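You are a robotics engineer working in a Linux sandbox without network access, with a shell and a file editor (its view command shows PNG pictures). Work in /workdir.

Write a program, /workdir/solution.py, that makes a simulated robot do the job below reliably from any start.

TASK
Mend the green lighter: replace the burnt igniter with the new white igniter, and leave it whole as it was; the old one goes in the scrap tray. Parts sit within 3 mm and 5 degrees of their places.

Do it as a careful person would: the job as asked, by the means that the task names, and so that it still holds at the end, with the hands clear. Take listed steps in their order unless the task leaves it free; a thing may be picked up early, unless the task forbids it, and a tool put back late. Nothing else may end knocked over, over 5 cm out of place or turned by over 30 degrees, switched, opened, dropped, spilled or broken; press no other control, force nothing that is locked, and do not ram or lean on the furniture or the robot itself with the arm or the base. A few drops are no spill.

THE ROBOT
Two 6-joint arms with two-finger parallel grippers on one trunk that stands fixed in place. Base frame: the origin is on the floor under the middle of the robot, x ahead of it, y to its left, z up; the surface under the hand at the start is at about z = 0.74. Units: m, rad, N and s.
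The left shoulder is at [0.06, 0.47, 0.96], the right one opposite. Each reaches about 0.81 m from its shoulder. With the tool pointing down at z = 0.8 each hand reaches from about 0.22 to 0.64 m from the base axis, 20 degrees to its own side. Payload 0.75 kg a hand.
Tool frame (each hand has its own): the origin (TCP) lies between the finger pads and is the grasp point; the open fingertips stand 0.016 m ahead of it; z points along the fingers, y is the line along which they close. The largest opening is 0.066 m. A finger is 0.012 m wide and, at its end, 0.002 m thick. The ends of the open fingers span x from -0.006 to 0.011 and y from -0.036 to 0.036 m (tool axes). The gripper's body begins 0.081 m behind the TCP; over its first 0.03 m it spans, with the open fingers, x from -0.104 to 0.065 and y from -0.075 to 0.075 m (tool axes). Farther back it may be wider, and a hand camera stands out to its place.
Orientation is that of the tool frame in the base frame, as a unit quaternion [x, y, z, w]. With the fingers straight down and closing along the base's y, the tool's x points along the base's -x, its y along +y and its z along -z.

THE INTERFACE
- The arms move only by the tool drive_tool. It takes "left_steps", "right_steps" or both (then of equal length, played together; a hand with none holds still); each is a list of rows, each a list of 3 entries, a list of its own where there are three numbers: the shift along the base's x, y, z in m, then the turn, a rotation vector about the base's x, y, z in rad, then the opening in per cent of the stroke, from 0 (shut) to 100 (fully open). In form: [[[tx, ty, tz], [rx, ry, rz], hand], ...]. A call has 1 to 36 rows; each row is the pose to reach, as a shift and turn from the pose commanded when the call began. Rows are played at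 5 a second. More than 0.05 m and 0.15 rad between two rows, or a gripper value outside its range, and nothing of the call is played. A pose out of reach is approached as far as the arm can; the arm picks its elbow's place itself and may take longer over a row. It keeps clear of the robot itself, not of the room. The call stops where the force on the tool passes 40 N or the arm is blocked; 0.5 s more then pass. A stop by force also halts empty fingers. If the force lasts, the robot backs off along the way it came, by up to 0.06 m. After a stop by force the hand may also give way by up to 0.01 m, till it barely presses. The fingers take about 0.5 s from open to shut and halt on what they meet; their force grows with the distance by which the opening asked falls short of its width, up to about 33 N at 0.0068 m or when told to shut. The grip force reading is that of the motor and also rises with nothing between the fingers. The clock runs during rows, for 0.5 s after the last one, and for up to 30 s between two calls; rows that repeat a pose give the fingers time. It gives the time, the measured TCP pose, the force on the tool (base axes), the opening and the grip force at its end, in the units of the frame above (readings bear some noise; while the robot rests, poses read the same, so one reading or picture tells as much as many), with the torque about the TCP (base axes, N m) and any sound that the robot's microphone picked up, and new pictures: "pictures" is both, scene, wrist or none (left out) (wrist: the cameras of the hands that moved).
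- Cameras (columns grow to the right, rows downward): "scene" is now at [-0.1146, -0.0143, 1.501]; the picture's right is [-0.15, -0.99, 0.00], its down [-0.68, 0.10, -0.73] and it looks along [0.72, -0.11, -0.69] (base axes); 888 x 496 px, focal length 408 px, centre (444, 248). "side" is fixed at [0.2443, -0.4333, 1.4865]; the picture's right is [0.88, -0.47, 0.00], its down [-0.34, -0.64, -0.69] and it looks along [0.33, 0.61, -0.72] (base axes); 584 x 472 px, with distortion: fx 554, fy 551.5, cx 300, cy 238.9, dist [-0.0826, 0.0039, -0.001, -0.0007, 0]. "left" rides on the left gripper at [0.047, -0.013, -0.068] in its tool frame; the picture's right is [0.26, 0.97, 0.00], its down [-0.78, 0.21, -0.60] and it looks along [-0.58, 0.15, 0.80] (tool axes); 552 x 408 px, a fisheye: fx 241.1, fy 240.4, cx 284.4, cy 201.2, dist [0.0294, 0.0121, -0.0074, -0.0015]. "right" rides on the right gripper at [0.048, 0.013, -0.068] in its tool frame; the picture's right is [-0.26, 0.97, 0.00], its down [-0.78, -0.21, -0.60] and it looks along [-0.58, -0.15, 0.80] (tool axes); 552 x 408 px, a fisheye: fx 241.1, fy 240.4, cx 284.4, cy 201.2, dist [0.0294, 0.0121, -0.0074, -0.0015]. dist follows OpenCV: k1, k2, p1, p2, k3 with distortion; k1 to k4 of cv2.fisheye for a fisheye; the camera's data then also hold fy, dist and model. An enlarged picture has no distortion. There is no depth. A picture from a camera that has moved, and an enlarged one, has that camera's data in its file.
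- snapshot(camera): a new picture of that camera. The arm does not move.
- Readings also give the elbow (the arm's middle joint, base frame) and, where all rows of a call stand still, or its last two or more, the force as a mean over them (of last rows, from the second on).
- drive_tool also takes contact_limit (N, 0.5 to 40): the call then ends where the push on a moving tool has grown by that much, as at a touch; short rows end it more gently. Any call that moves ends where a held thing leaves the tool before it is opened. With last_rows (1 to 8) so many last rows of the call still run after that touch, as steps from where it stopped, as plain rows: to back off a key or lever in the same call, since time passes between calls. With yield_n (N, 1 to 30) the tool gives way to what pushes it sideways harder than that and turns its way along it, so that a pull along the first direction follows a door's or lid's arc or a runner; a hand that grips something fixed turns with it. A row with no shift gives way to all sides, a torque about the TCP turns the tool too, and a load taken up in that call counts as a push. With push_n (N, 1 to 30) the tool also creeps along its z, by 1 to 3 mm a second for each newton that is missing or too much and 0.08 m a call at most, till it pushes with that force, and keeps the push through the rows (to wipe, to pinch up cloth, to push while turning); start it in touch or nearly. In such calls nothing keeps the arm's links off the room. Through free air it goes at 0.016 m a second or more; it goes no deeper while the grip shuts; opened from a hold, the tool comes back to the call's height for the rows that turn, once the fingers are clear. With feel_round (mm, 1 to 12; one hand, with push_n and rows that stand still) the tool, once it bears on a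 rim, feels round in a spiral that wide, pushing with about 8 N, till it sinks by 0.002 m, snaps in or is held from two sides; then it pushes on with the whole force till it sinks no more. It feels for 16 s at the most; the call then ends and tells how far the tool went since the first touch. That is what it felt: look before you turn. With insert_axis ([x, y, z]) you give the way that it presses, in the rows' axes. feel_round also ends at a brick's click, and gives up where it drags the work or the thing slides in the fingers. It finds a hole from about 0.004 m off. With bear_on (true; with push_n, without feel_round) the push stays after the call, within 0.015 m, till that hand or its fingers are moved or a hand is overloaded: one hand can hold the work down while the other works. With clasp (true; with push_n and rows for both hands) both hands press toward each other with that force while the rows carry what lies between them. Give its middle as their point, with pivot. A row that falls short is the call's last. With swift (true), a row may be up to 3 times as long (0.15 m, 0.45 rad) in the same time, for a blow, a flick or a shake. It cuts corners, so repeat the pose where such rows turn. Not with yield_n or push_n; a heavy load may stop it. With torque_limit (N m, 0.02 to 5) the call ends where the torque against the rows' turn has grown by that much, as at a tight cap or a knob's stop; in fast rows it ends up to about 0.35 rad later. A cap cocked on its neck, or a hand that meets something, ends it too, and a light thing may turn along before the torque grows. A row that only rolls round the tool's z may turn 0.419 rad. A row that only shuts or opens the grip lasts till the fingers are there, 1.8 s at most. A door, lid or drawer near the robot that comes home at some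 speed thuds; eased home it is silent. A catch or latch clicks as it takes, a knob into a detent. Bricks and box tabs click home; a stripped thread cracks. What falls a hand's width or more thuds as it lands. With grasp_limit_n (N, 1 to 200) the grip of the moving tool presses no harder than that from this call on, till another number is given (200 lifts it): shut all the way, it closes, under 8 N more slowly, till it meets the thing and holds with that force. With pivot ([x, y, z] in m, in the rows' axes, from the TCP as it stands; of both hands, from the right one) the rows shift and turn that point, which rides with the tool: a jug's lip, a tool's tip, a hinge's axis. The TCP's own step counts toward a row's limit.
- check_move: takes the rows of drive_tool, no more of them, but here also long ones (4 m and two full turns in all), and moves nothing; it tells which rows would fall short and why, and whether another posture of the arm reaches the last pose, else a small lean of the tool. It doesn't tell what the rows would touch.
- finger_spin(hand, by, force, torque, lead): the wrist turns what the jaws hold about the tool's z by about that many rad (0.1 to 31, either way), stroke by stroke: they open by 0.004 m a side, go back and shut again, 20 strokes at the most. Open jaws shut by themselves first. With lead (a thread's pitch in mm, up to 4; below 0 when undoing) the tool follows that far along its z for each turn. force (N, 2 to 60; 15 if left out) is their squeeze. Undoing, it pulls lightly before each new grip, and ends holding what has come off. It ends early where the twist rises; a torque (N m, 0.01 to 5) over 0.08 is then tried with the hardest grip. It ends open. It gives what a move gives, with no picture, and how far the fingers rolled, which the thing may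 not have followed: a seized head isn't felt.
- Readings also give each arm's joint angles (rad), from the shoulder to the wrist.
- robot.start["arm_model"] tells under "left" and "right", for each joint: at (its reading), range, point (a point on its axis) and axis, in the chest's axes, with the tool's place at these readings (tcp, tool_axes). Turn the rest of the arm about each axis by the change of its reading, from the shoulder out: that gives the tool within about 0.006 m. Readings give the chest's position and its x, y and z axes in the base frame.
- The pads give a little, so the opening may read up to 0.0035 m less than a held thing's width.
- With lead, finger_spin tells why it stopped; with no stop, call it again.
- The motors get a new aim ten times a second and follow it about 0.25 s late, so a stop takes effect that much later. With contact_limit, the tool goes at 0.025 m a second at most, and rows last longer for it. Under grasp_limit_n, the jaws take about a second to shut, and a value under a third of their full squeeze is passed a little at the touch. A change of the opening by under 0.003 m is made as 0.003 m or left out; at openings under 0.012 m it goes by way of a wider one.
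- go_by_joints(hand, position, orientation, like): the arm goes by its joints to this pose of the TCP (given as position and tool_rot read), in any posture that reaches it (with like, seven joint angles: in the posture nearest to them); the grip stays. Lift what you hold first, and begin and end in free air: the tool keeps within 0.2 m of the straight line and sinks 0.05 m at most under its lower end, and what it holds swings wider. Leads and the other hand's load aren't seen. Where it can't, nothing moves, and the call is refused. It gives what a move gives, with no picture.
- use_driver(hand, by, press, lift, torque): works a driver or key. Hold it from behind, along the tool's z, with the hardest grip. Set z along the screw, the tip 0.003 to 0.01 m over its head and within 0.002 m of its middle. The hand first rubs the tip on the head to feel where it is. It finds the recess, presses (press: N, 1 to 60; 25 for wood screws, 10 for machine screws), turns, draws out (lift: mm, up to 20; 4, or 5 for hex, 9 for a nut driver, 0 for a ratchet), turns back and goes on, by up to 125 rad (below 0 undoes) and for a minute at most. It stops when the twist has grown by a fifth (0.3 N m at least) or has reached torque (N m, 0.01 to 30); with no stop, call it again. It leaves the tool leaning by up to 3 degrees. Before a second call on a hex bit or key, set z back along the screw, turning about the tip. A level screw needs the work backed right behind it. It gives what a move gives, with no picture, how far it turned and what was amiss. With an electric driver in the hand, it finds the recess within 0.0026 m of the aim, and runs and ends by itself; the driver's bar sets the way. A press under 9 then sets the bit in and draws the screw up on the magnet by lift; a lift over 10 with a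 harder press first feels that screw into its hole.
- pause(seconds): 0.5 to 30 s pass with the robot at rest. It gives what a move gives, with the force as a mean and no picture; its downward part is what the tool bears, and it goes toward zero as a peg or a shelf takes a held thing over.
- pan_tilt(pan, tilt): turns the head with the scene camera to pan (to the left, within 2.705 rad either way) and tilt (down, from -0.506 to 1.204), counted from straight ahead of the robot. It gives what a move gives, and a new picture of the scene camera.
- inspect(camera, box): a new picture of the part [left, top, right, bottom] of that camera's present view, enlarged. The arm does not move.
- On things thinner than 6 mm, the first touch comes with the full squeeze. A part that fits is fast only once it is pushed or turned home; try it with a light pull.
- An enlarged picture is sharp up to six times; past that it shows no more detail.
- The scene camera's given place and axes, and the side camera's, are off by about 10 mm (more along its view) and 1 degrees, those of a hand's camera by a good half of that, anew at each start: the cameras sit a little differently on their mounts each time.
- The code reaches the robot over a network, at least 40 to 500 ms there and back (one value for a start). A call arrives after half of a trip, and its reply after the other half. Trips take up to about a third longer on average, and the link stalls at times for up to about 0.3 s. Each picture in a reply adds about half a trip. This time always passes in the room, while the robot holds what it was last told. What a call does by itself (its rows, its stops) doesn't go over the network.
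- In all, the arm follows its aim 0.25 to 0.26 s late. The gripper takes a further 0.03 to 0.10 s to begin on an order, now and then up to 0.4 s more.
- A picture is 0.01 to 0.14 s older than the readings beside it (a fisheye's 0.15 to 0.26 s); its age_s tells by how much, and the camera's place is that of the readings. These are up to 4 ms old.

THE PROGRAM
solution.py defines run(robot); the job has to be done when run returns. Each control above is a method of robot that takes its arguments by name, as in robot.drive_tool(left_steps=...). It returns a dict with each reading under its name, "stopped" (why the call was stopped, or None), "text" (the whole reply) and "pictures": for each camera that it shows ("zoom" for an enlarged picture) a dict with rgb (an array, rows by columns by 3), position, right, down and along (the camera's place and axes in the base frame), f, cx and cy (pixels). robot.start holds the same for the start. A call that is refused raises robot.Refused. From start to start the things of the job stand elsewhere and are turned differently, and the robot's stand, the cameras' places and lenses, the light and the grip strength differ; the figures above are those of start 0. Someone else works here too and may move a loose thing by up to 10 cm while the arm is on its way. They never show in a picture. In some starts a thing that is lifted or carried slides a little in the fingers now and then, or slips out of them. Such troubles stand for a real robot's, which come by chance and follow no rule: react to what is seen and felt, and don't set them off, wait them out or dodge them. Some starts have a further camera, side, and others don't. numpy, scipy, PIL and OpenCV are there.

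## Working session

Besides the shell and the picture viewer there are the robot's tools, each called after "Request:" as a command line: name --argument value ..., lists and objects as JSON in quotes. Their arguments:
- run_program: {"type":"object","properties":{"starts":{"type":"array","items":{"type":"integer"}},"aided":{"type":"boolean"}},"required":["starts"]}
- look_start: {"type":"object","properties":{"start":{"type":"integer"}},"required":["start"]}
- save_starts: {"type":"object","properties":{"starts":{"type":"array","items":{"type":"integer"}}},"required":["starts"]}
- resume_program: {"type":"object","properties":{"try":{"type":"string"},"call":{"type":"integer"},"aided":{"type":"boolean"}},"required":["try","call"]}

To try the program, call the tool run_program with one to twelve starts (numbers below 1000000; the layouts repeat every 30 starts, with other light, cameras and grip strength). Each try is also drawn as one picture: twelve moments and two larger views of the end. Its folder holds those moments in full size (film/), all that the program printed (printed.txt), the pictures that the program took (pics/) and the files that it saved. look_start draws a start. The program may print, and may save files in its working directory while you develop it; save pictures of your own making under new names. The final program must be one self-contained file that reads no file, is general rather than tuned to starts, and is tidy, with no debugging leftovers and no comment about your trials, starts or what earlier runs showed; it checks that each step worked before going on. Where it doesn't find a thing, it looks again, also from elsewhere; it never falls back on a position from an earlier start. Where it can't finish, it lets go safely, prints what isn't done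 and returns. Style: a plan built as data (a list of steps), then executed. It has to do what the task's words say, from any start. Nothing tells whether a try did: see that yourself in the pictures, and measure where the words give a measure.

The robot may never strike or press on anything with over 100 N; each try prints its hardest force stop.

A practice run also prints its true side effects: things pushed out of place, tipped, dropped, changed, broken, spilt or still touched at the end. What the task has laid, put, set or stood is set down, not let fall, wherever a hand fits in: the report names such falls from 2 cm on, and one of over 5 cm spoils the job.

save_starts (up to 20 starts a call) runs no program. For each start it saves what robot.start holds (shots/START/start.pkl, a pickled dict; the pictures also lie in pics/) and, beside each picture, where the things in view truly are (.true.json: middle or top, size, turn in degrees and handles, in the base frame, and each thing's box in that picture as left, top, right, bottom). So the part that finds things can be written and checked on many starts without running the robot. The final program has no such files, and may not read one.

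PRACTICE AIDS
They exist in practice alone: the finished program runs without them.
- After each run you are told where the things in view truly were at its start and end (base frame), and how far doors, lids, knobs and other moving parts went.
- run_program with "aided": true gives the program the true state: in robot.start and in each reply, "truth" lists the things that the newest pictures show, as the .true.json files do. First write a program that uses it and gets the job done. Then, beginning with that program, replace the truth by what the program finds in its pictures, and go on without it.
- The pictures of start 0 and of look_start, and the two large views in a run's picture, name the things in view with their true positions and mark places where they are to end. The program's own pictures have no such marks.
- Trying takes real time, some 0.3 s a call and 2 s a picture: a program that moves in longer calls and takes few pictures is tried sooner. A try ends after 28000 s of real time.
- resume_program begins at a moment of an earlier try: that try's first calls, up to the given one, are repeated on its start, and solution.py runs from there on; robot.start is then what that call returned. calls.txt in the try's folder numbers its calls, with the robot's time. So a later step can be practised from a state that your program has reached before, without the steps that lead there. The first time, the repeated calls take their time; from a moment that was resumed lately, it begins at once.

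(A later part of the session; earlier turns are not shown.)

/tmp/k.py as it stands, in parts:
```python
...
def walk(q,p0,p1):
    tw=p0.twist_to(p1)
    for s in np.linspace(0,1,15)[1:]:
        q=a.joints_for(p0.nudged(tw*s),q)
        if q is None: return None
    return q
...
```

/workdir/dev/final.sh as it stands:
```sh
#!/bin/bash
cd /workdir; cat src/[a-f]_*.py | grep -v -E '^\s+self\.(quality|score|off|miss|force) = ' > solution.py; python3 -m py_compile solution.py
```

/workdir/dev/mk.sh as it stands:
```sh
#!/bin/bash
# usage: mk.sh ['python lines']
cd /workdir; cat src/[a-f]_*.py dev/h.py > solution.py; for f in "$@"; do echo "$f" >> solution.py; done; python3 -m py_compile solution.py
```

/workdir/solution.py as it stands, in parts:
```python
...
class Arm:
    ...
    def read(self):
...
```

```bash
cd /workdir && cat src/a_geo.py src/b_pic.py src/c_shapes.py
```

```text
"""Mends the green lighter: collar, cover and trigger off, igniter changed, all put back.

The joints are soft and their readings are off by degrees, so every move is aimed by the hand
cameras: outlines of the parts are fitted to the pictures, and one filter keeps track of the
parts and of the arms' errors. The job itself is the list PLAN at the end.
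"""
import copy
import itertools
from collections import namedtuple

import cv2
import numpy as np
from scipy.interpolate import CubicSpline
from scipy.linalg import block_diag
from scipy.ndimage import map_coordinates
from scipy.spatial import cKDTree
from scipy.spatial.transform import Rotation

MM = 0.001
UP = np.array([0.0, 0.0, 1.0])
HANDS = ("left", "right")


class Trouble(Exception):
    """Something didn't go as it should."""


# ---------------------------------------------------------------- geometry

def rot(vector):
    return Rotation.from_rotvec(vector).as_matrix()


def rotvec(matrix):
    return Rotation.from_matrix(matrix).as_rotvec()


def unit(v):
    return v / (np.linalg.norm(v, axis=-1, keepdims=True) + 1e-12)


class Pose:
    """A rigid frame: origin p and axes R."""

    def __init__(self, p=(0, 0, 0), R=None):
        self.p = np.array(p, float)
        self.R = np.eye(3) if R is None else np.array(R, float)

    @staticmethod
    def flat(x, y, z, yaw):
        return Pose((x, y, z), rot(UP * yaw))

    def __matmul__(self, other):
        return Pose(self.p + self.R @ other.p, self.R @ other.R)

    def __call__(self, points):
        return np.asarray(points, float) @ self.R.T + self.p

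    def inv(self):
        return Pose(-self.R.T @ self.p, self.R.T)

    def shifted(self, shift):
        return Pose(self.p + shift, self.R)

    def nudged(self, twist):
        return Pose(self.p + twist[:3], rot(twist[3:]) @ self.R)

    def twist_to(self, other):
        return np.r_[other.p - self.p, rotvec(other.R @ self.R.T)]

    def raised(self, height):
        return self.shifted(UP * height)

    @property
    def yaw(self):
        return np.arctan2(-self.R[0, 1], self.R[1, 1])

    @property
    def angle(self):
        return np.linalg.norm(rotvec(self.R))


def at(x, y, z, R=None):
    """A pose given in mm."""
    return Pose(np.array([x, y, z]) * MM, R)


def pointing(heading, lean):
    """Tool axes: fingers down, camera on the side of `heading`, fingertips leaning that way; in degrees."""
    return Rotation.from_euler("ZYX", [heading, -lean, 180], degrees=True).as_matrix()


class Chain:
    """Kinematics of one arm, from the robot's own arm model."""
    JOINTS = [0, 1, 3, 4, 5, 6]

    def __init__(self, model, chest):
        self.rest = np.array(model["at"])[self.JOINTS]
        self.range = np.array(model["range"])[self.JOINTS]
        self.points = np.array(model["point"])[self.JOINTS] + chest
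        self.axes = unit(np.array(model["axis"])[self.JOINTS])
        axes = Rotation.from_matrix(np.array(model["tool_axes"]).T).as_matrix()
        self.tool = Pose(np.array(model["tcp"]) + chest, axes)

    def forward(self, q):
        """The TCP's pose and its Jacobian."""
        link, axes, points = Pose(), [], []
        for point, axis, R in zip(self.points, self.axes, rot(self.axes * (q - self.rest)[:, None])):
            axes.append(link.R @ axis)
            points.append(link(point))
            link = link @ Pose(point - R @ point, R)
        tcp = link @ self.tool
        return tcp, np.vstack([np.cross(axes, tcp.p - points).T, np.transpose(axes)])

    def inverse(self, tcp, q):
        for _ in range(50):
            here, J = self.forward(q)
            miss = here.twist_to(tcp)
            if np.abs(miss).max() < 1e-6:
                break
            step = np.linalg.solve(J.T @ J + 1e-6 * np.eye(6), J.T @ miss)
            q = q + step / max(1.0, np.abs(step).max() / 0.3)
        return q


# ---------------------------------------------------------------- pictures

def sample(image, uv):
    return map_coordinates(image, [uv[..., 1], uv[..., 0]], order=1, mode="nearest")


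class Edges:
    """Edge points of a thing, in its own frame.

    Each point is a ring of candidates, of which the outermost one makes the outline from a given
    view. Seen from the camera, the picture's `channel` is higher to the left of the direction `along`.
    Faint edges are used where they show, but aren't missed where they don't.
    """

    def __init__(self, channel, rings, along, faint=False):
        self.channel, self.rings, self.along, self.faint = channel, rings, along, faint

    def fainter(self):
        return Edges(self.channel, self.rings, self.along, True)

    @staticmethod
    def of_wall(channel, line, along, profile):
        """A wall over a line in the plane, with a profile of (inset, height); in mm."""
        inward = along[:, ::-1] * [-1, 1]
        inset, height = np.transpose(profile)
        xy = line[:, None] + inward[:, None] * inset[:, None]
        rings = np.concatenate([xy, np.broadcast_to(height[:, None], xy[..., :1].shape)], -1)
        return Edges(channel, rings * MM, np.c_[along, np.zeros(len(along))])

    @staticmethod
    def curved(channel, knots, profile, step):
        knots = np.array(knots, float)
        length = np.r_[0, np.cumsum(np.linalg.norm(np.diff(knots, axis=0), axis=1))]
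        curve, places = CubicSpline(length, knots, bc_type="natural"), np.arange(step / 2, length[-1], step)
        return Edges.of_wall(channel, curve(places), unit(curve(places, 1)), profile)

    @staticmethod
    def straight(channel, corners, profile, step):
        line, along = [], []
        for a, b in zip(np.array(corners[:-1], float), np.array(corners[1:], float)):
            n = max(2, int(np.linalg.norm(b - a) / step))
            line += [a + (b - a) * (i + 1) / (n + 1) for i in range(n)]
            along += [unit(b - a)] * n
        return Edges.of_wall(channel, np.array(line), np.array(along), profile)

    def outline(self, pose, eye):
        """The outline's points and directions, for a thing at `pose` seen from `eye`."""
        rings, along = pose(self.rings), self.along @ pose.R.T
        sight = unit(rings - eye)
        outward = np.cross(sight.mean(1), along)
        return rings[np.arange(len(rings)), np.einsum("nkc,nc->nk", sight, outward).argmax(1)], along


def points_of(shape):
    return np.vstack([edges.rings.reshape(-1, 3) for edges in shape])


class Picture:
    """One picture with its camera; `pose` may be replaced by a better one."""

    def __init__(self, data):
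        axes = np.stack([data["right"], data["down"], data["along"]], 1)
        self.pose = Pose(data["position"], Rotation.from_matrix(axes).as_matrix())
        self.focal = np.array([data["f"], data.get("fy", data["f"])])
        self.centre = np.array([data["cx"], data["cy"]]) - 0.5
        self.fisheye = tuple(data["dist"]) if data.get("model") == "fisheye" else ()
        self.rgb = cv2.GaussianBlur(np.asarray(data["rgb"], np.float32), (0, 0), 0.7)
        self.clear = np.zeros(self.rgb.shape[:2], np.uint8)
        self.clear[3:-3, 3:-3] = 1
        if self.fisheye:
            v, u = np.indices(self.clear.shape)
            self.clear[np.hypot(u - self.centre[0], v - self.centre[1]) > 1.09 * self.focal[0]] = 0
        r, g, b = self.rgb.transpose(2, 0, 1)
        light, green = r + g + b, (g - 0.6 * r - 0.4 * b) / 6
        self.channels = {
            "green": green,
            "red": -green,
            "brass": (r - b) / 12,
            "gleam": (r - b) / 12 + light / 50,
            "cool": (b - r) / (light + 30) / 0.02,
            "light": light / 25,
            "dark": -light / 25,
        }
        self.bold = {**self.channels, "red": np.maximum(r - 2 * g + b, 40) / 12}  # for seeking: red, not just ungreen

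    def _stretch(self, angle):
        return 1 + sum(k * angle ** (2 * i + 2) for i, k in enumerate(self.fisheye))

    def project(self, points):
        X = (np.asarray(points) - self.pose.p) @ self.pose.R
        if not self.fisheye:
            return X[..., :2] / np.maximum(X[..., 2:], 1e-3) * self.focal + self.centre
        radius = np.hypot(X[..., 0], X[..., 1]) + 1e-12
        angle = np.minimum(np.arctan2(radius, X[..., 2]), 1.5)
        return X[..., :2] * (angle * self._stretch(angle) / radius)[..., None] * self.focal + self.centre

    def without(self, *bodies):
        """The same picture, with what lies behind these bodies (sets of points) marked as hidden."""
        view = copy.copy(self)
        view.clear = self.clear.copy()
        for points in bodies:
            hull = cv2.convexHull(np.round(self.project(points)).astype(np.int32))
            cv2.fillConvexPoly(view.clear, hull, 0)
            cv2.polylines(view.clear, [hull], True, 0, 4)
        return view

    def measure(self, edges, pose, reach):
        """Seeks the edges of a thing at `pose` within `reach` pixels.

        Gives, for each edge point in view: its place, the pixels per metre by which it would move
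        across the edge, the pixels by which the picture's edge is off, and whether there is one.
        """
        points, along = edges.outline(pose, self.pose.p)
        uv = self.project(points)
        seen = sample(self.clear, uv) > 0
        points, along, uv = points[seen], along[seen], uv[seen]
        tangent = unit(self.project(points + 1e-4 * along) - uv)
        normal = tangent[:, ::-1] * [-1, 1]
        slope = np.stack([((self.project(points + 1e-5 * e) - uv) * normal).sum(1) / 1e-5 for e in np.eye(3)], 1)
        steps = np.arange(-reach - 1.5, reach + 1.51, 0.5)
        line = uv[:, None] + steps[:, None] * normal[:, None]
        profile = sum(sample(self.channels[edges.channel], line + k * tangent[:, None]) for k in (-1, 0, 1)) / 3
        fall = (profile[:, :-4] - profile[:, 4:]) * sample(self.clear, line[:, 2:-2])
        n, best = np.arange(len(uv)), fall[:, 1:-1].argmax(1) + 1
        before, peak, after = fall[n, best - 1], fall[n, best], fall[n, best + 1]
        fine = np.clip(0.5 * (before - after) / np.minimum(before - 2 * peak + after, -1e-9), -1, 1)
        return points, slope, steps[best + 2] + 0.5 * fine, (peak > 1) & (peak >= np.maximum(before, after))

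    def patch(self, channel, centre, radius):
        """The points of the level plane through `centre` at which a bold colour is seen, within about `radius`."""
        steps = np.arange(-radius, radius, MM)
        grid = centre + np.stack(np.meshgrid(steps, steps, [0.0]), -1).reshape(-1, 3)
        uv = self.project(grid)
        return grid[sample(self.bold[channel], uv) * sample(self.clear, uv) > 5]

    def seek(self, shape, centre, radius, turn):
        """Where a thing lies flat within `radius` of `centre`, turned by up to `turn`: (score up to 1, pose).

        The picture is redrawn as seen from above, and the outline is slid and turned over it.
        """
        shape = [edges for edges in shape if not edges.faint]
        own = points_of(shape)
        middle = (own.min(0) + own.max(0)) / 2
        size = np.linalg.norm((own - middle)[:, :2], axis=1).max()
        centre = centre + UP * middle[2]
        cell = max(size / 45, 0.5 * np.linalg.norm(centre - self.pose.p) / self.focal[0], 0.8 * MM)
        half, span = int(1.3 * size / cell) + 2, int(radius / cell)
        steps = np.arange(-half - span, half + span + 1) * cell
        grid = centre + np.stack(np.meshgrid(steps, steps, [0.0], indexing="ij"), -1)[:, :, 0]
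        uv = self.project(grid)
        clear = np.float32(cv2.erode(sample(self.clear, uv), np.ones((3, 3))))
        slopes = {}
        for name in {edges.channel for edges in shape}:
            slope = np.stack(np.gradient(cv2.GaussianBlur(sample(self.bold[name], uv), (0, 0), 1.1)), -1)
            slopes[name] = np.float32(slope * clear[..., None] / np.sqrt((slope ** 2).sum(-1, keepdims=True) + 0.36))
        count, best = sum(len(edges.rings) for edges in shape), (-1.0, None)
        for yaw in np.linspace(-turn, turn, int(turn * size / cell) + 4):
            pose = Pose.flat(*centre, yaw) @ Pose(-middle)
            needed = np.zeros((2 * half + 1, 2 * half + 1), np.float32)
            stencils = {name: np.zeros((*needed.shape, 2), np.float32) for name in slopes}
            for edges in shape:
                points, along = edges.outline(pose, self.pose.p)
                sight = points - self.pose.p
                points = self.pose.p + sight * (centre[2] - self.pose.p[2]) / sight[:, 2:]
                i, j = np.clip(np.round((points - centre)[:, :2] / cell).astype(int) + half, 0, 2 * half).T
                np.add.at(stencils[edges.channel], (i, j), along[:, 1::-1] * [-1, 1] / count)
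                np.add.at(needed, (i, j), 1 / count)
            score = sum(cv2.matchTemplate(slopes[name], stencils[name], cv2.TM_CCORR) for name in slopes)
            score /= np.maximum(cv2.matchTemplate(clear, needed, cv2.TM_CCORR), 0.7)
            i, j = np.unravel_index(score.argmax(), score.shape)
            if score[i, j] > best[0]:
                best = (score[i, j], pose.shifted([(i - span) * cell, (j - span) * cell, 0]))
        return best


# ---------------------------------------------------------------- the things' shapes
# In mm. The lighter's y points to its tail, its x to the trigger's side, and z is counted from the
# surface that it lies on; the cover and the trigger share its frame when they are in place.

def box(x, y, middle=0.0):
    return [(a, b + middle) for a, b in ((-x, -y), (x, -y), (x, y), (-x, y), (-x, -y))]


def mirrored(corners, middle=2.5):
    return [(2 * middle - x, y) for x, y in corners[::-1]]


TABLE_Z, BOARD_Z, TRAY_FLOOR = 0.740, 0.751, 4 * MM
SEAM, HEIGHT, BARREL_X, BARREL_TOP = 13.0, 26.0, -6.8, 18.0
COLLAR_ON, COLLAR_OFF, BARREL_TIP = -30.0, -122.0, -150.0
OUTLINE = [(2.8, -17.3), (6.1, -14.3), (11.3, -11.4), (16.5, -8.3), (21.5, -3.1), (25.1, 4.2), (26.8, 14.0),
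           (27.0, 24.0), (26.3, 34.0), (25.2, 44.0), (22.3, 64.0), (19.4, 84.0), (17.0, 104.0),
           (14.8, 124.0), (12.9, 133.8), (10.3, 140.6), (5.6, 144.7), (-2.0, 146.5), (-8.0, 146.8),
           (-15.0, 146.0), (-21.4, 143.5), (-25.0, 137.2), (-26.5, 128.0), (-26.9, 104.0), (-26.5, 84.0),
           (-25.8, 64.0), (-24.8, 44.0), (-23.5, 24.0), (-21.6, 4.1), (-20.0, -5.8), (-17.5, -18.3)]
RIM = [(0.08, 20.0), (0.14, 22.0), (0.42, 23.5), (0.95, 24.7), (1.85, 25.5), (3.0, 26.0)]
OCTAGON = [(7, 1), (0, 8), (0, 18), (7, 25)]
ROD = [(5 - 5 * np.cos(a), SEAM + 5 * np.sin(a)) for a in np.linspace(-1.5, 1.5, 21)]

BOARD = [Edges.straight("cool", box(128, 318), [(0, 0)], 5.0)]
TRAY = [Edges.straight("light", box(36, 41), [(0, 5)], 2.0), Edges.straight("dark", box(43, 48), [(0, 21)], 2.0)]
COVER = [Edges.curved("green", OUTLINE, RIM, 2.0)]
SHELL = [Edges.curved("green", OUTLINE, [(0, SEAM - 1), (0, SEAM)], 2.0)]
BARREL = [Edges.straight("cool", [(BARREL_X + 5 * s, y) for y in (-104, -48)[::s]], ROD, 2.0).fainter()
          for s in (1, -1)]
COLLAR = [Edges.straight("dark", [(12 * s, y) for y in (-8, 12)[::s]], OCTAGON, 1.0) for s in (1, -1)] + [
    Edges.straight("dark", [(x * s, 13 * s) for x in xs], [(0, 7), (0, top)], 0.4)
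    for s, wide, top in ((1, 11, 21), (-1, 9.5, 19)) for xs in ((wide, 5.5), (-5.5, -wide))]
LEVER = [(1.4, 41.6), (-12.9, 41.6), (-12.9, 2.1), (-6.85, 2.1), (-6.85, 19.2), (-1.2, 23.0), (4.9, 24.2),
         (12.55, 22.9), (17.9, 19.85), (17.9, 41.6), (10.5, 41.6)]
TAB = [(10.5, 41.6), (10.5, 48.6), (1.4, 48.6), (1.4, 41.6)]
TRIGGER = [Edges.straight("red", LEVER + TAB[1:], [(0, 21)], 1.0)]
ROLLED = [Edges.straight("red", LEVER, [(0, 6), (0, 21)], 1.0), Edges.straight("red", TAB, [(0, 18), (0, 21)], 1.0)]
UPTURNED = [Edges.straight("red", mirrored(LEVER + LEVER[:1]), [(0, 21)], 1.0),
            Edges.straight("red", mirrored(TAB), [(0, 9)], 1.0).fainter()]
PLUNGER = Edges.straight("dark", [(-3.6, -12), (-3.6, -20.4), (3.6, -20.4), (3.6, -12)], [(0, 2.6), (0, 9.4)], 1.0)
NEW = [Edges.straight("gleam", [(5.5, 9.5), (5.5, 20.35), (-5.5, 20.35), (-5.5, 9.5)], [(0, 11.7)], 0.8),
       Edges.straight("light", [(-5.9, 5), (-5.9, -11), (5.9, -11), (5.9, 5)], [(0, 11.7)], 1.0),
       Edges.straight("brass", [(-5.5, 9), (5.5, 9)], [(0, 11.7)], 0.8).fainter(), PLUNGER]
NEW_FROM_AFAR = [Edges.straight("brass", box(5.5, 5.7, 14.7), [(0, 1), (0, 11.7)], 0.8),
                 Edges.straight("dark", box(5.5, 5.7, 14.7), [(0, 1), (0, 11.7)], 1.6),
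                 Edges.straight("light", box(5.9, 10, -1), [(0, 11.7)], 1.6),
                 Edges.straight("dark", box(3.6, 4.5, -16), [(0, 2.6), (0, 9.4)], 0.8)]
BURNT = [Edges.straight("dark", [(5.9, -11), (5.9, 20.5), (-5.9, 20.5), (-5.9, -11)], [(0, 0.5), (0, 11.5)], 1.0),
         Edges.straight("dark", [(-5.7, 8.8), (5.7, 8.8)], [(0, 11.7)], 0.8), PLUNGER.fainter()]

# The fingers and their rail, in the frame of their tips, and the hand cameras' usual poses in that frame; in m.
TIP, STROKE = at(2.5, 0, 16), 0.066
RAIL = np.array([(-0.02, y, z) for y in (-0.01, 0.01) for z in (-0.08, -0.1)])
MOUNT = {"left": Pose((0.0450, -0.0126, -0.0836), rot([-0.5434, -0.4182, 1.2640])),
         "right": Pose((0.0451, 0.0126, -0.0835), rot([-0.4478, -0.5826, 1.7592]))}


def finger_section(width, side, up, bulge=0.0):
    """The four corners of one finger's cross-section, `up` metres from its tip."""
    inner, outer = width / 2 + 0.09 * up, width / 2 + 0.00156 + 0.451 * up + bulge
    front, back = 0.005 + 0.2 * up, -0.005 - 0.328 * up
    return np.array([[front, side * outer, -up], [front, side * inner, -up],
                     [back, side * inner, -up], [back, side * outer, -up]])


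def finger_edges(width):
    points, along = [], []
    for side in (-1, 1):
        end, root = finger_section(width, side, 0.0), finger_section(width, side, 0.03)
        for a, b in ((root[0], end[0]), (end[1], end[2]), (end[2], root[2])):
            n = int(np.linalg.norm(b - a) / 0.0012)
            points += [a + (b - a) * (i + 0.5) / n for i in range(1, n - 1)]
            along += [side * unit(b - a)] * (n - 2)
    return Edges("dark", np.array(points)[:, None], np.array(along))
```

```bash
cd /workdir && cat src/d_arm.py src/e_est.py
```

```text
# ---------------------------------------------------------------- the arms

class Arm:
    """One arm, steered joint by joint.

    Each joint comes to rest off its command by a part due to its load and a part due to friction
    against its last motion. Both are learnt from where the moves end, and added to the next commands.
    """
    COMPLIANCE = np.array([1 / 150, 1 / 200, 1 / 400, 0, 0, 0])
    LEAST_STEP = np.array([0.6, 0.5, 1.5, 1, 1, 1]) / 1000
    SCATTER = np.array([0.9, 1.6, 3, 4, 3.5, 4]) / 1000
    FRICTION = np.array([2.2, 22, 5, 0.5, 0.5, 0.5]) / 1000
    FRICTION_DOUBT = np.array([0.7, 5, 2, 1, 1, 1]) / 1000
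    LOAD_DOUBT = np.array([10, 15, 10, 40, 20, 40]) / 1000
    LOAD_DRIFT = np.array([8, 20, 20, 80, 30, 80]) / 1000

    def __init__(self, link, hand):
        self.link, self.hand, self.side = link, hand, 1 if hand == "left" else -1
        self.chain = Chain(link.reply["arm_model"][hand], np.array(link.reply["chest position"]))
        self.error, self.mount = np.zeros(9), MOUNT[hand]
        self.read()
        self.opening = min(self.width, STROKE)
        self.lag = np.c_[np.zeros(6), self.FRICTION]
        self.restart()

    def read(self):
        reply, hand = self.link.reply, self.hand
        tcp = Pose(reply[hand + "_position"], Rotation.from_quat(reply[hand + "_tool_rot"]).as_matrix())
        q = np.array(reply[hand + "_joint angles"])[Chain.JOINTS]
        here, J = self.chain.forward(q)
        weight = np.array([80, 80, 80, 0.3, 0.3, 0.3])
        self.q = q + np.linalg.solve(J.T * weight @ J + np.eye(6), J.T * weight @ here.twist_to(tcp))
        self.width, self.effort = reply[hand + "_grip_width"], np.linalg.norm(reply[hand + "_contact_force"])

    def restart(self):
        """At the start and after a stop, the robot's command is the pose that it reads."""
        self.command, self.anchor = self.q.copy(), None
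        self.doubt = np.c_[self.LOAD_DOUBT, self.FRICTION_DOUBT][..., None] ** 2 * np.eye(2)

    @property
    def pose(self):
        """The best estimate of where the fingertips truly are."""
        return (self.chain.forward(self.q + self.error[:6])[0] @ TIP).shifted(self.error[6:])

    @property
    def fingers(self):
        """The fingers and the rail that they run on, cut into convex pieces."""
        pose, heights = self.pose, np.arange(0, 0.085, 0.012)
        pieces = [pose(RAIL + [0, y, 0]) for y in np.arange(-0.07, 0.08, 0.02)]
        for side in (-1, 1):
            cuts = [finger_section(self.width, side, up, 0.6 * max(0, up - 0.035)) for up in heights]
            pieces += [pose(np.vstack(pair)) for pair in zip(cuts, cuts[1:])]
        return pieces

    def joints_for(self, pose, near):
        """The readings at which the fingertips have this pose; None if it is out of reach."""
        tcp = pose.shifted(-self.error[6:]) @ TIP.inv()
        q = self.chain.inverse(tcp, near + self.error[:6])
        solved = np.abs(self.chain.forward(q)[0].twist_to(tcp)).max() < 1e-4
        q, (lowest, highest) = q - self.error[:6], self.chain.range.T
        bent = q[4] > 0.15  # a straight wrist would flip over
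        return q if solved and bent and np.all((lowest + 0.05 < q) & (q < highest - 0.05)) else None

    def roll_for(self, pose):
        """About how far the wrist is rolled at this pose: the angle from the hand's camera to the shoulder."""
        inward, heading = self.chain.points[0] - pose.p, np.cross(UP, pose.R[:, 1])
        return np.arctan2(np.cross(heading, inward)[2], heading @ inward)

    def reaches(self, pose):
        return self.joints_for(pose, np.r_[self.q[:3], 0, 1.2, -self.side * self.roll_for(pose)]) is not None

    def play(self, commands, opening=None, rest=1):
        """Runs through joint commands, and then stands still for `rest` rows."""
        self.opening = self.opening if opening is None else opening
        path = [self.command]
        for q in commands:
            gap = self.chain.forward(path[-1])[0].twist_to(self.chain.forward(q)[0])
            n = int(max(np.linalg.norm(gap[:3]) / 0.04, np.linalg.norm(gap[3:]) / 0.125)) + 1
            path += list(np.linspace(path[-1], q, n + 1)[1:])
        path = path[1:] + path[-1:] * rest
        for first in range(0, len(path), 36):
            origin, part = self.chain.forward(self.command)[0], path[first:first + 36]
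            twists = [origin.twist_to(self.chain.forward(q)[0]).round(4) for q in part]
            rows = [[twist[:3].tolist(), twist[3:].tolist(), 100 * self.opening / STROKE] for twist in twists]
            self.link.call("drive_tool", **{self.hand + "_steps": rows})
            self.command = self.chain.inverse(origin.nudged(twists[-1]), part[-1])

    def move(self, goal, opening=None, free=True):
        """Takes the fingertips to a pose; `free` says that nothing is touched on the way."""
        self.unroll(goal)
        self._line(goal, opening, free)

    def unroll(self, goal):
        """Where the wrist would pass its end on the way to a pose, it first rolls to its middle, pointing down."""
        start = self.pose
        if (self.roll_for(goal) - self.roll_for(start)) * start.twist_to(goal)[5] > 1:
            x, y, _ = self.chain.points[0] - start.p
            self._line(Pose(start.p, pointing(np.degrees(np.arctan2(y, x)), 0)).raised(0.01), None, True)

    def _line(self, goal, opening, free):
        start, twist, q0 = self.pose, self.pose.twist_to(goal), self.q
        n = int(max(np.linalg.norm(twist[:3]) / 0.025, np.linalg.norm(twist[3:]) / 0.11)) + 1
        q, lead, heading, commands = q0, self.command - q0, np.zeros(6), []
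        for i in range(1, n + 1):
            target = self.joints_for(start.nudged(twist * i / n), q)
            if target is None:
                raise Trouble(f"the {self.hand} hand can't reach there")
            turns = np.abs(target - q) > self.LEAST_STEP
            heading = np.where(turns, np.sign(target - q), heading)
            lead = np.where(turns, self.lag[:, 0] + self.lag[:, 1] * heading, lead)
            q = np.where(turns, target, q)
            commands.append(q + lead)
        self.anchor = None
        self.play(commands, opening)
        self.doubt[:, 0, 0] += (self.LOAD_DRIFT * np.abs(self.q - q0).max()) ** 2 + (0.2 * self.SCATTER) ** 2
        if free:
            self._learn(heading)

    def _learn(self, heading):
        """One Kalman step for each joint that was moved."""
        terms = np.c_[heading != 0, heading]
        surprise = (self.command - self.q - (self.lag * terms).sum(1)) * terms[:, 0]
        self.doubt[:, 0, 0] += np.maximum(np.abs(surprise) - 4 * self.SCATTER, 0) ** 2
        spread = np.einsum("jab,jb->ja", self.doubt, terms)
        gain = spread / ((spread * terms).sum(1) + self.SCATTER ** 2)[:, None]
        self.lag += gain * surprise[:, None]
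        self.doubt -= gain[:, :, None] * spread[:, None]

    def push(self, force):
        """The three big joints push this force, from the place where the pushing began."""
        self.anchor = self.q if self.anchor is None else self.anchor
        torque = self.chain.forward(self.anchor)[1][:3].T @ force
        lead = self.lag[:, 0] + self.lag[:, 1] * np.clip(torque, -1, 1) + torque * self.COMPLIANCE
        self.play([np.where(self.COMPLIANCE > 0, self.anchor + lead, self.command)])

    def relax(self):
        """Ends a push."""
        if self.anchor is not None:
            self.anchor = None
            self.push(np.zeros(3))
            self.anchor = None

    def jaws(self, opening):
        self.relax()
        self.play([self.command], opening, rest=4)


class Link:
    """The robot, with its last readings and the number of catches `undone`: each pops open and snaps shut."""

    def __init__(self, robot):
        self.robot, self.reply, self.undone = robot, robot.start, 0
        self.arms = [Arm(self, hand) for hand in HANDS]

    def call(self, control, **arguments):
        try:
            reply = getattr(self.robot, control)(**arguments)
        except self.robot.Refused as refusal:
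            raise Trouble(f"{control} was refused: {refusal}") from None
        sounds = " ".join(line for line in reply["text"].splitlines() if line.startswith("heard"))
        self.undone += sounds.count("pop") - sounds.count("snap")
        if "left_position" in reply:
            self.reply = reply
            for arm in self.arms:
                arm.read()
        if reply["stopped"]:
            for arm in self.arms:
                arm.restart()
            raise Trouble(f"a move was stopped: {reply['stopped']}")
        return reply


# ---------------------------------------------------------------- where things are

def robust_fit(A, y, weight, information, pull, scale):
    """Least squares with a prior, giving little weight to residuals beyond `scale`."""
    x = np.zeros(A.shape[1])
    for s in (scale, scale / 2, scale / 4, scale / 8):
        w = weight / (1 + ((A @ x - y) / max(s, 0.5)) ** 2) ** 2
        total = A.T @ (A * w[:, None]) + information
        x = np.linalg.solve(total, A.T @ (w * y) + pull)
    return x, total


def find_mount(picture, hand, width):
    """The hand camera's pose in the fingertips' frame, from the fingers' outline; None if they aren't found."""
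    edges, nominal = finger_edges(width), MOUNT[hand]
    points, picture.pose = edges.rings[::3, 0], nominal
    normal = unit(picture.project(points + 1e-4 * edges.along[::3]) - picture.project(points))[:, ::-1] * [-1, 1]
    light = np.log(cv2.GaussianBlur(picture.rgb.sum(2), (0, 0), 1.2) + 60)
    span = np.arange(-14, 15) * MM
    shifts = np.stack(np.meshgrid(span, span, span[::2]), -1).reshape(-1, 3) @ nominal.R.T
    uv = picture.project(points - shifts[:, None])
    score = np.clip(sample(light, uv + 2 * normal) - sample(light, uv - 2 * normal), -0.4, 0.4).mean(1)
    picture.pose = nominal.shifted(shifts[score.argmax()])
    information = np.diag(1 / np.array([0.02] * 3 + [0.05] * 3) ** 2)
    for reach in (4, 3, 2, 2):
        X, slope, off, found = picture.measure(edges, Pose(), reach)
        A = -np.c_[slope, np.cross(X - picture.pose.p, slope)]
        x, _ = robust_fit(A, off, found, information, information @ picture.pose.twist_to(nominal), reach)
        picture.pose = picture.pose.nudged(x)
    return picture.pose if np.mean(found & (np.abs(off) < 0.6)) > 0.6 else None


class Part:
    """A thing whose pose is tracked: in the room, or relative to the hand or the part that bears it.

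    `foot` is the height of its underside in its own frame, `seat` its place in the lighter, and `from_afar`
    its shape for the head's camera, where that differs. A `fallen` part may lie askew, and show any of its `faces`;
    it is `missed` once a try to take it up has failed.
    """

    def __init__(self, name, shape, grip=None, foot=0.0, seat=None, from_afar=None, faces=None):
        self.name, self.shape, self.grip, self.foot, self.seat = name, shape, grip, foot * MM, seat
        self.from_afar, self.faces, self.frame, self.bearer = from_afar, faces, None, None
        self.fallen = self.missed = False

    @property
    def pose(self):
        return self.bearer.pose @ self.frame if self.bearer else self.frame

    @property
    def held(self):
        return isinstance(self.bearer, Arm)

    @property
    def body(self):
        return self.pose(points_of(self.shape))

    @property
    def middle(self):
        """The middle of its plain outline, in its own frame."""
        points = points_of([edges for edges in self.shape if not edges.faint])
        return (points.min(0) + points.max(0)) / 2

    def attach(self, bearer, pose):
        self.frame, self.bearer = bearer.pose.inv() @ pose, bearer


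class Tracker:
    """One Kalman filter over the errors of the arms' readings and the parts' poses."""
    ARM_ERROR = np.array([0.012, 0.012, 0.015, 0.04, 0.04, 0.04, 0.002, 0.002, 0.002])
    ARM_DRIFT = np.array([0.001, 0.002, 0.002, 0.004, 0.004, 0.004, 0.001, 0.001, 0.001])

    def __init__(self, arms, parts):
        self.arms, self.parts = arms, parts
        self.slots = {arm: slice(9 * i, 9 * i + 9) for i, arm in enumerate(arms)}
        self.slots.update({part: slice(18 + 6 * i, 24 + 6 * i) for i, part in enumerate(parts)})
        self.cov = np.diag(np.r_[self.ARM_ERROR, self.ARM_ERROR, np.full(6 * len(parts), 0.01)] ** 2)
        self.seen_from = {arm: arm.q.copy() for arm in arms}

    def _reset(self, part, spread):
        slot = self.slots[part]
        self.cov[slot], self.cov[:, slot] = 0, 0
        self.cov[slot, slot] = np.diag(np.square(spread))

    def lay(self, part, pose, floor, shift=0.003, turn=0.03, pitch=1e-3):
        """The part lies on a floor at this height, within about `shift`, `turn` and `pitch` of the pose."""
        part.frame, part.bearer = Pose.flat(*pose.p[:2], floor - part.foot, pose.yaw), None
        self._reset(part, [shift, shift, *((0.005, 0.1, 0.15) if part.fallen else (2e-4, pitch, 2e-3)), turn])

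    def hold(self, part, arm):
        """The part moves with the hand from now on."""
        part.attach(arm, part.pose)
        part.fallen = part.missed = False
        self._reset(part, [0.001] * 3 + [0.02] * 3)

    def loosen(self, part, shift):
        """The part may have moved by about this much: on its floor, or mostly along the pads that hold it."""
        normal, play, twist = (part.bearer.pose.R[:, 1], 0.3, 0.5) if part.held else (UP, 0.0, 2.0)
        across = np.outer(normal, normal)
        along = np.eye(3) - across
        turn = twist * shift / np.ptp(points_of(part.shape), axis=0).max()
        slot = self.slots[part]
        self.cov[slot, slot] += block_diag((along + play ** 2 * across) * shift ** 2,
                                           (across + play ** 2 * along) * turn ** 2)

    def _rows(self, points, slope, camera, part):
        """How each measured edge offset depends on the filter's state."""
        A = np.zeros((len(points), len(self.cov)))
        A[:, self.slots[part]] = np.c_[slope, np.cross(points - part.pose.p, slope)]
        for arm, sign in [(camera, -1)] + [(part.bearer, 1)] * part.held:
            tcp, J = arm.chain.forward(arm.q + arm.error[:6])
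            A[:, self.slots[arm]] += sign * np.c_[np.c_[slope, np.cross(points - tcp.p, slope)] @ J, slope]
        return A

    def _apply(self, x):
        for part in self.parts:
            twist = x[self.slots[part]].reshape(2, 3)
            if part.held:
                part.frame = part.frame.nudged((twist @ part.bearer.pose.R).ravel())
            elif part.frame and not part.bearer:
                part.frame = part.frame.nudged(twist.ravel())
        for arm in self.arms:
            arm.error = arm.error + x[self.slots[arm]]

    def fit(self, camera, picture, part, reach, least):
        """Fits the part to a picture of this arm's camera, seeking its edges within `reach` pixels.

        Says whether the share `least` of the edges in view was found in a likely pose; if not, nothing is changed.
        """
        for arm in self.arms:
            moved = min(np.abs(arm.q - self.seen_from[arm]).max(), 1.0)
            self.cov[self.slots[arm], self.slots[arm]] += np.diag(self.ARM_DRIFT ** 2) * (0.01 + moved)
            self.seen_from[arm] = arm.q.copy()
        errors, frames = [arm.error for arm in self.arms], [other.frame for other in self.parts]
        information, change = np.linalg.inv(self.cov), np.zeros(len(self.cov))
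        for r in [r for r in (48, 34, 24, 16, 11, 8, 6, 4, 3) if r <= reach] + [2, 2]:
            picture.pose = camera.pose @ camera.mount
            measured = [picture.measure(edges, part.pose, r) for edges in part.shape]
            points, slope, off, found = map(np.concatenate, zip(*measured))
            A = self._rows(points, slope, camera, part)
            x, total = robust_fit(A, off, found * 1.0, information, -information @ change, r)
            self._apply(x)
            change += x
        plain = np.repeat([not edges.faint for edges in part.shape], [len(m[0]) for m in measured])
        good = np.sum(plain & found & (np.abs(A @ x - off) < 1.0))
        self.quality = good / max(1, plain.sum()), good, change @ information @ change
        if good >= max(12, least * plain.sum()) and change @ information @ change < 80:
            self.cov = np.linalg.inv(total)
            return True
        for arm, error in zip(self.arms, errors):
            arm.error = error
        for other, frame in zip(self.parts, frames):
            other.frame = frame
        return False
```

```bash
cd /workdir && cat runs/116_start160/printed.txt && tail -5 solution.py && bash dev/mk.sh "RESUME=('113_start160',9,10)" "def PATCH(j):
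    def f(s,orig,arm): raise Trouble('forced: the cover does not stay shut')
    once('press_cover',f)" && tail -5 solution.py
```

```text
TROUBLE 12 call 419 the lighter isn't where it should be
MENDED
10@278 f8 11@340 f12 12@399 13@455 cpu 5
def topple(s,arm,part):
    log('### topple',part.name); _topple(s,arm,part); s.link.call('snapshot',camera='scene'); s.snapshot(arm); truth()
    t=[v for k,v in TRUTH.items() if {'new':'white'}.get(part.name.split()[0],part.name.split()[0]) in k][0]; print('  toppled',np.round(np.array(t['centre'])*1e3).astype(int),'y%.0f t%.0f'%(t['yaw'],t['tilt']))
Job.topple=topple
RESUME=('113_start160',9,10)
Job.topple=topple
RESUME=('113_start160',9,10)
def PATCH(j):
    def f(s,orig,arm): raise Trouble('forced: the cover does not stay shut')
    once('press_cover',f)
```

Request:
resume_program --try "113_start160" --call 278 --aided true

```text
start 160: the program ran to its end; ended at 544 s after 223 calls; force stops 0; side effects: none; picture: runs/117_start160/film.png
truly, at the start (base frame, m): white igniter middle [0.485, 0.284, 0.757], turned -90.0 degrees; red trigger middle [0.575, 0.171, 0.764], turned -90.0 degrees; green case cover middle [0.572, 0.202, 0.771], turned -90.0 degrees; nose collar middle [0.565, 0.116, 0.764], turned 88.0 degrees; scrap tray top [0.485, -0.135, 0.755], turned -90.0 degrees; scrap tray middle [0.485, -0.135, 0.762], turned -90.0 degrees; gas lighter board middle [0.555, 0.12, 0.745], turned -90.0 degrees; green lighter middle [0.572, 0.146, 0.76], turned -90.0 degrees
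truly, at the end (base frame, m): white igniter middle [0.58, 0.209, 0.766], turned -90.0 degrees; red trigger middle [0.576, 0.171, 0.764], turned -91.0 degrees; green case cover middle [0.574, 0.202, 0.771], turned -90.0 degrees; nose collar middle [0.566, 0.115, 0.764], turned 171.0 degrees; burnt igniter middle [0.484, -0.134, 0.761], turned -90.0 degrees; scrap tray top [0.485, -0.135, 0.755], turned -90.0 degrees; scrap tray middle [0.485, -0.135, 0.762], turned -90.0 degrees; green lighter middle [0.574, 0.146, 0.76], turned -90.0 degrees; gas lighter board middle [0.555, 0.12, 0.745], turned -90.0 degrees
TROUBLE 10 call 328 forced: the cover does not stay shut
MENDED
10@278 f12 11@409 f12 12@468 13@500 cpu 6
```

```bash
cd /workdir && grep -n -E '^===|!!!|off |force' runs/117_start160/log.txt | head -20; diff -r src old/src_116 && echo same
```

```text
2:=== 10 close the cover (call 278)
78:!!! TROUBLE forced: the cover does not stay shut
79:=== 10 close the cover (call 328)
188:   off [-0.1 -0.4 -0.0][-0.7 -0.0 -0.3]
189:   force 12
190:=== 11 push the collar home (call 409)
267:   force 12
268:=== 12 put the lighter back (call 468)
311:=== 13 take the hands clear (call 500)
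same
```

```bash
cd /workdir && bash dev/final.sh && wc -l solution.py && awk 'length>120' solution.py; python3 - <<'E'
import ast,re,collections
src=open('solution.py').read(); t=ast.parse(src)
names=collections.Counter(re.findall(r'[A-Za-z_]\w*',src))
defs=set()
for n in ast.walk(t):
    if isinstance(n,(ast.FunctionDef,ast.ClassDef)): defs.add(n.name)
    if isinstance(n,ast.Name) and isinstance(n.ctx,ast.Store): defs.add(n.id)
    if isinstance(n,ast.Attribute) and isinstance(n.ctx,ast.Store): defs.add(n.attr)
    if isinstance(n,ast.arg): defs.add(n.arg)
    if isinstance(n,(ast.Import,ast.ImportFrom)):
        for a in n.names: defs.add((a.asname or a.name))
print('once:',[d for d in defs if names[d]<2])
# locals stored but never loaded
for f in ast.walk(t):
    if isinstance(f,ast.FunctionDef):
        st={n.id for n in ast.walk(f) if isinstance(n,ast.Name) and isinstance(n.ctx,ast.Store)}|{a.arg for a in f.args.args}
        ld={n.id for n in ast.walk(f) if isinstance(n,ast.Name) and isinstance(n.ctx,ast.Load)}
        u=st-ld-{'_','self'}
        if u: print(f.name,u)
E
grep -n -E 'truth|open\(|pickle|print\(' solution.py
```

```text
1433 solution.py
once: ['__call__', '__matmul__']
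1419:        print(f"Trouble at '{title}': {trouble}.")
1431:            print("Not done:", "; ".join(title for title, *_ in PLAN[number:]))
1433:    print("The lighter is mended.")
```

Request:
run_program --starts '[164,165,166,167,168,169]'

```text
start 164: the program ran to its end; ended at 438 s after 408 calls; force stops 0; side effects: none; picture: runs/118_start164/film.png
truly, at the start (base frame, m): white igniter middle [0.485, 0.284, 0.757], turned -90.0 degrees; red trigger middle [0.575, 0.171, 0.764], turned -90.0 degrees; green case cover middle [0.572, 0.202, 0.771], turned -90.0 degrees; nose collar middle [0.565, 0.116, 0.764], turned 88.0 degrees; scrap tray top [0.485, -0.135, 0.755], turned -90.0 degrees; scrap tray middle [0.485, -0.135, 0.762], turned -90.0 degrees; gas lighter board middle [0.555, 0.12, 0.745], turned -90.0 degrees; green lighter middle [0.572, 0.146, 0.76], turned -90.0 degrees
truly, at the end (base frame, m): white igniter middle [0.579, 0.209, 0.766], turned -90.0 degrees; red trigger middle [0.574, 0.171, 0.764], turned -90.0 degrees; green case cover middle [0.572, 0.201, 0.771], turned -90.0 degrees; nose collar middle [0.565, 0.115, 0.764], turned 179.0 degrees; burnt igniter middle [0.486, -0.133, 0.761], turned -90.0 degrees; scrap tray top [0.485, -0.135, 0.755], turned -90.0 degrees; scrap tray middle [0.485, -0.135, 0.762], turned -90.0 degrees; green lighter middle [0.572, 0.145, 0.76], turned -90.0 degrees; gas lighter board middle [0.555, 0.12, 0.745], turned -90.0 degrees
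Trouble at 'fit the trigger': the trigger isn't where it should be.
The lighter is mended.

start 165: the program ran to its end; ended at 533 s after 423 calls; force stops 0; side effects: none; picture: runs/118_start165/film.png
truly, at the start (base frame, m): white igniter middle [0.485, 0.285, 0.757], turned -90.0 degrees; red trigger middle [0.574, 0.172, 0.764], turned -90.0 degrees; green case cover middle [0.572, 0.202, 0.771], turned -90.0 degrees; nose collar middle [0.565, 0.116, 0.764], turned 88.0 degrees; scrap tray top [0.485, -0.135, 0.755], turned -90.0 degrees; green lighter middle [0.572, 0.146, 0.76], turned -90.0 degrees; scrap tray middle [0.485, -0.135, 0.762], turned -90.0 degrees; gas lighter board middle [0.555, 0.12, 0.745], turned -90.0 degrees
truly, at the end (base frame, m): white igniter middle [0.579, 0.211, 0.766], turned -90.0 degrees; red trigger middle [0.575, 0.173, 0.764], turned -89.0 degrees; green case cover middle [0.572, 0.203, 0.771], turned -90.0 degrees; nose collar middle [0.566, 0.116, 0.764], turned -180.0 degrees; burnt igniter middle [0.486, -0.132, 0.761], turned -90.0 degrees; scrap tray top [0.485, -0.135, 0.755], turned -90.0 degrees; scrap tray middle [0.485, -0.135, 0.762], turned -90.0 degrees; green lighter middle [0.573, 0.147, 0.76], turned -90.0 degrees; gas lighter board middle [0.555, 0.12, 0.745], turned -90.0 degrees
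Trouble at 'fit the trigger': the trigger isn't where it should be.
The lighter is mended.

start 166: the program ran to its end; ended at 624 s after 464 calls; force stops 1, the hardest at 40 N; side effects: none; picture: runs/118_start166/film.png
truly, at the start (base frame, m): white igniter middle [0.485, 0.284, 0.757], turned -90.0 degrees; red trigger middle [0.575, 0.171, 0.764], turned -90.0 degrees; green case cover middle [0.572, 0.202, 0.771], turned -90.0 degrees; nose collar middle [0.565, 0.116, 0.764], turned 88.0 degrees; scrap tray top [0.485, -0.135, 0.755], turned -90.0 degrees; scrap tray middle [0.485, -0.135, 0.762], turned -90.0 degrees; gas lighter board middle [0.555, 0.12, 0.745], turned -90.0 degrees; green lighter middle [0.572, 0.146, 0.76], turned -90.0 degrees
truly, at the end (base frame, m): white igniter middle [0.579, 0.208, 0.766], turned -90.0 degrees; red trigger middle [0.576, 0.169, 0.764], turned -89.0 degrees; green case cover middle [0.573, 0.2, 0.771], turned -90.0 degrees; nose collar middle [0.566, 0.113, 0.764], turned 180.0 degrees; burnt igniter middle [0.485, -0.134, 0.761], turned -90.0 degrees; scrap tray top [0.485, -0.135, 0.755], turned -90.0 degrees; scrap tray middle [0.485, -0.135, 0.762], turned -90.0 degrees; green lighter middle [0.573, 0.144, 0.76], turned -90.0 degrees; gas lighter board middle [0.555, 0.12, 0.745], turned -90.0 degrees
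The lighter is mended.

start 167: the program ran to its end; ended at 432 s after 404 calls; force stops 0; side effects: none; picture: runs/118_start167/film.png
truly, at the start (base frame, m): white igniter middle [0.485, 0.284, 0.757], turned -90.0 degrees; red trigger middle [0.575, 0.171, 0.764], turned -90.0 degrees; green case cover middle [0.572, 0.202, 0.771], turned -90.0 degrees; nose collar middle [0.565, 0.116, 0.764], turned 88.0 degrees; scrap tray top [0.485, -0.135, 0.755], turned -90.0 degrees; scrap tray middle [0.485, -0.135, 0.762], turned -90.0 degrees; green lighter middle [0.572, 0.146, 0.76], turned -90.0 degrees; gas lighter board middle [0.555, 0.12, 0.745], turned -90.0 degrees
truly, at the end (base frame, m): white igniter middle [0.579, 0.207, 0.766], turned -89.0 degrees; red trigger middle [0.575, 0.169, 0.764], turned -90.0 degrees; green case cover middle [0.573, 0.199, 0.771], turned -90.0 degrees; nose collar middle [0.565, 0.113, 0.764], turned 179.0 degrees; burnt igniter middle [0.49, -0.134, 0.761], turned -89.0 degrees; scrap tray top [0.485, -0.135, 0.755], turned -90.0 degrees; scrap tray middle [0.485, -0.135, 0.762], turned -90.0 degrees; green lighter middle [0.573, 0.143, 0.76], turned -90.0 degrees; gas lighter board middle [0.555, 0.12, 0.745], turned -90.0 degrees
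The lighter is mended.

start 168: the program ran to its end; ended at 455 s after 437 calls; force stops 0; side effects: none; picture: runs/118_start168/film.png
truly, at the start (base frame, m): white igniter middle [0.485, 0.284, 0.757], turned -90.0 degrees; red trigger middle [0.575, 0.171, 0.764], turned -90.0 degrees; green case cover middle [0.572, 0.202, 0.771], turned -90.0 degrees; nose collar middle [0.565, 0.116, 0.764], turned 88.0 degrees; scrap tray top [0.485, -0.135, 0.755], turned -90.0 degrees; scrap tray middle [0.485, -0.135, 0.762], turned -90.0 degrees; green lighter middle [0.572, 0.146, 0.76], turned -90.0 degrees; gas lighter board middle [0.555, 0.12, 0.745], turned -90.0 degrees
truly, at the end (base frame, m): white igniter middle [0.577, 0.209, 0.766], turned -90.0 degrees; red trigger middle [0.573, 0.17, 0.764], turned -90.0 degrees; green case cover middle [0.571, 0.201, 0.771], turned -90.0 degrees; nose collar middle [0.564, 0.115, 0.764], turned 179.0 degrees; burnt igniter middle [0.487, -0.131, 0.761], turned -89.0 degrees; scrap tray top [0.485, -0.135, 0.755], turned -90.0 degrees; scrap tray middle [0.485, -0.135, 0.762], turned -90.0 degrees; green lighter middle [0.571, 0.145, 0.76], turned -90.0 degrees; gas lighter board middle [0.555, 0.12, 0.745], turned -90.0 degrees
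The lighter is mended.

start 169: the program ran to its end; ended at 469 s after 454 calls; force stops 0; side effects: none; picture: runs/118_start169/film.png
truly, at the start (base frame, m): white igniter middle [0.485, 0.284, 0.757], turned -90.0 degrees; green case cover middle [0.572, 0.202, 0.771], turned -90.0 degrees; nose collar middle [0.565, 0.116, 0.764], turned 88.0 degrees; scrap tray top [0.485, -0.135, 0.755], turned -90.0 degrees; scrap tray middle [0.485, -0.135, 0.762], turned -90.0 degrees; gas lighter board middle [0.555, 0.12, 0.745], turned -90.0 degrees; green lighter middle [0.572, 0.146, 0.76], turned -90.0 degrees
truly, at the end (base frame, m): white igniter middle [0.579, 0.21, 0.766], turned -90.0 degrees; red trigger middle [0.574, 0.172, 0.764], turned -89.0 degrees; green case cover middle [0.572, 0.203, 0.771], turned -90.0 degrees; nose collar middle [0.565, 0.117, 0.764], turned 179.0 degrees; burnt igniter middle [0.485, -0.134, 0.761], turned -90.0 degrees; scrap tray top [0.485, -0.135, 0.755], turned -90.0 degrees; scrap tray middle [0.485, -0.135, 0.762], turned -90.0 degrees; green lighter middle [0.572, 0.147, 0.76], turned -90.0 degrees; gas lighter board middle [0.555, 0.12, 0.745], turned -90.0 degrees
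The lighter is mended.
```

```bash
cd /workdir && cp solution.py old/final_118.py && ls runs/118_start164 && ls runs/118_start164/pics | wc -l && sed -n 235,300p runs/118_start164/calls.txt | cut -c1-170
```

```text
calls.txt
film
film.png
pics
printed.txt
solution.py
210
235 253.9 s drive_tool
236 254.0 s snapshot
237 255.3 s drive_tool
238 255.4 s snapshot
239 256.4 s drive_tool
240 257.4 s drive_tool
241 258.4 s drive_tool
242 258.5 s snapshot
243 260.4 s drive_tool
244 260.4 s snapshot
245 261.5 s drive_tool
246 262.5 s drive_tool
247 263.6 s drive_tool
248 265.2 s drive_tool
249 266.8 s drive_tool
250 268.4 s drive_tool
251 268.5 s snapshot
252 269.9 s drive_tool
253 270.0 s snapshot
254 271.2 s drive_tool
255 271.3 s snapshot
256 272.4 s drive_tool
257 273.4 s drive_tool
258 274.4 s drive_tool
259 275.4 s drive_tool
260 276.3 s drive_tool
261 277.5 s drive_tool
262 277.6 s snapshot
263 280.4 s drive_tool
264 281.4 s drive_tool
265 282.6 s drive_tool
266 282.7 s snapshot
267 283.9 s drive_tool
268 284.0 s snapshot
269 286.0 s drive_tool
270 286.1 s snapshot
271 289.6 s drive_tool
272 292.8 s drive_tool
273 292.9 s snapshot
274 295.7 s drive_tool
275 295.7 s snapshot
276 297.9 s drive_tool
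277 298.0 s snapshot
278 299.1 s drive_tool
279 299.1 s snapshot
280 300.2 s drive_tool
281 301.2 s drive_tool
282 302.2 s drive_tool
283 302.3 s snapshot
284 303.3 s drive_tool
285 304.3 s drive_tool
286 305.3 s drive_tool
287 305.4 s snapshot
288 307.2 s drive_tool
289 307.3 s snapshot
290 308.4 s drive_tool
291 309.4 s drive_tool
292 310.5 s drive_tool
293 312.1 s drive_tool
294 313.7 s drive_tool
295 313.8 s snapshot
296 315.3 s drive_tool
297 316.3 s drive_tool
298 316.3 s snapshot
299 317.4 s drive_tool
300 318.4 s drive_tool
```

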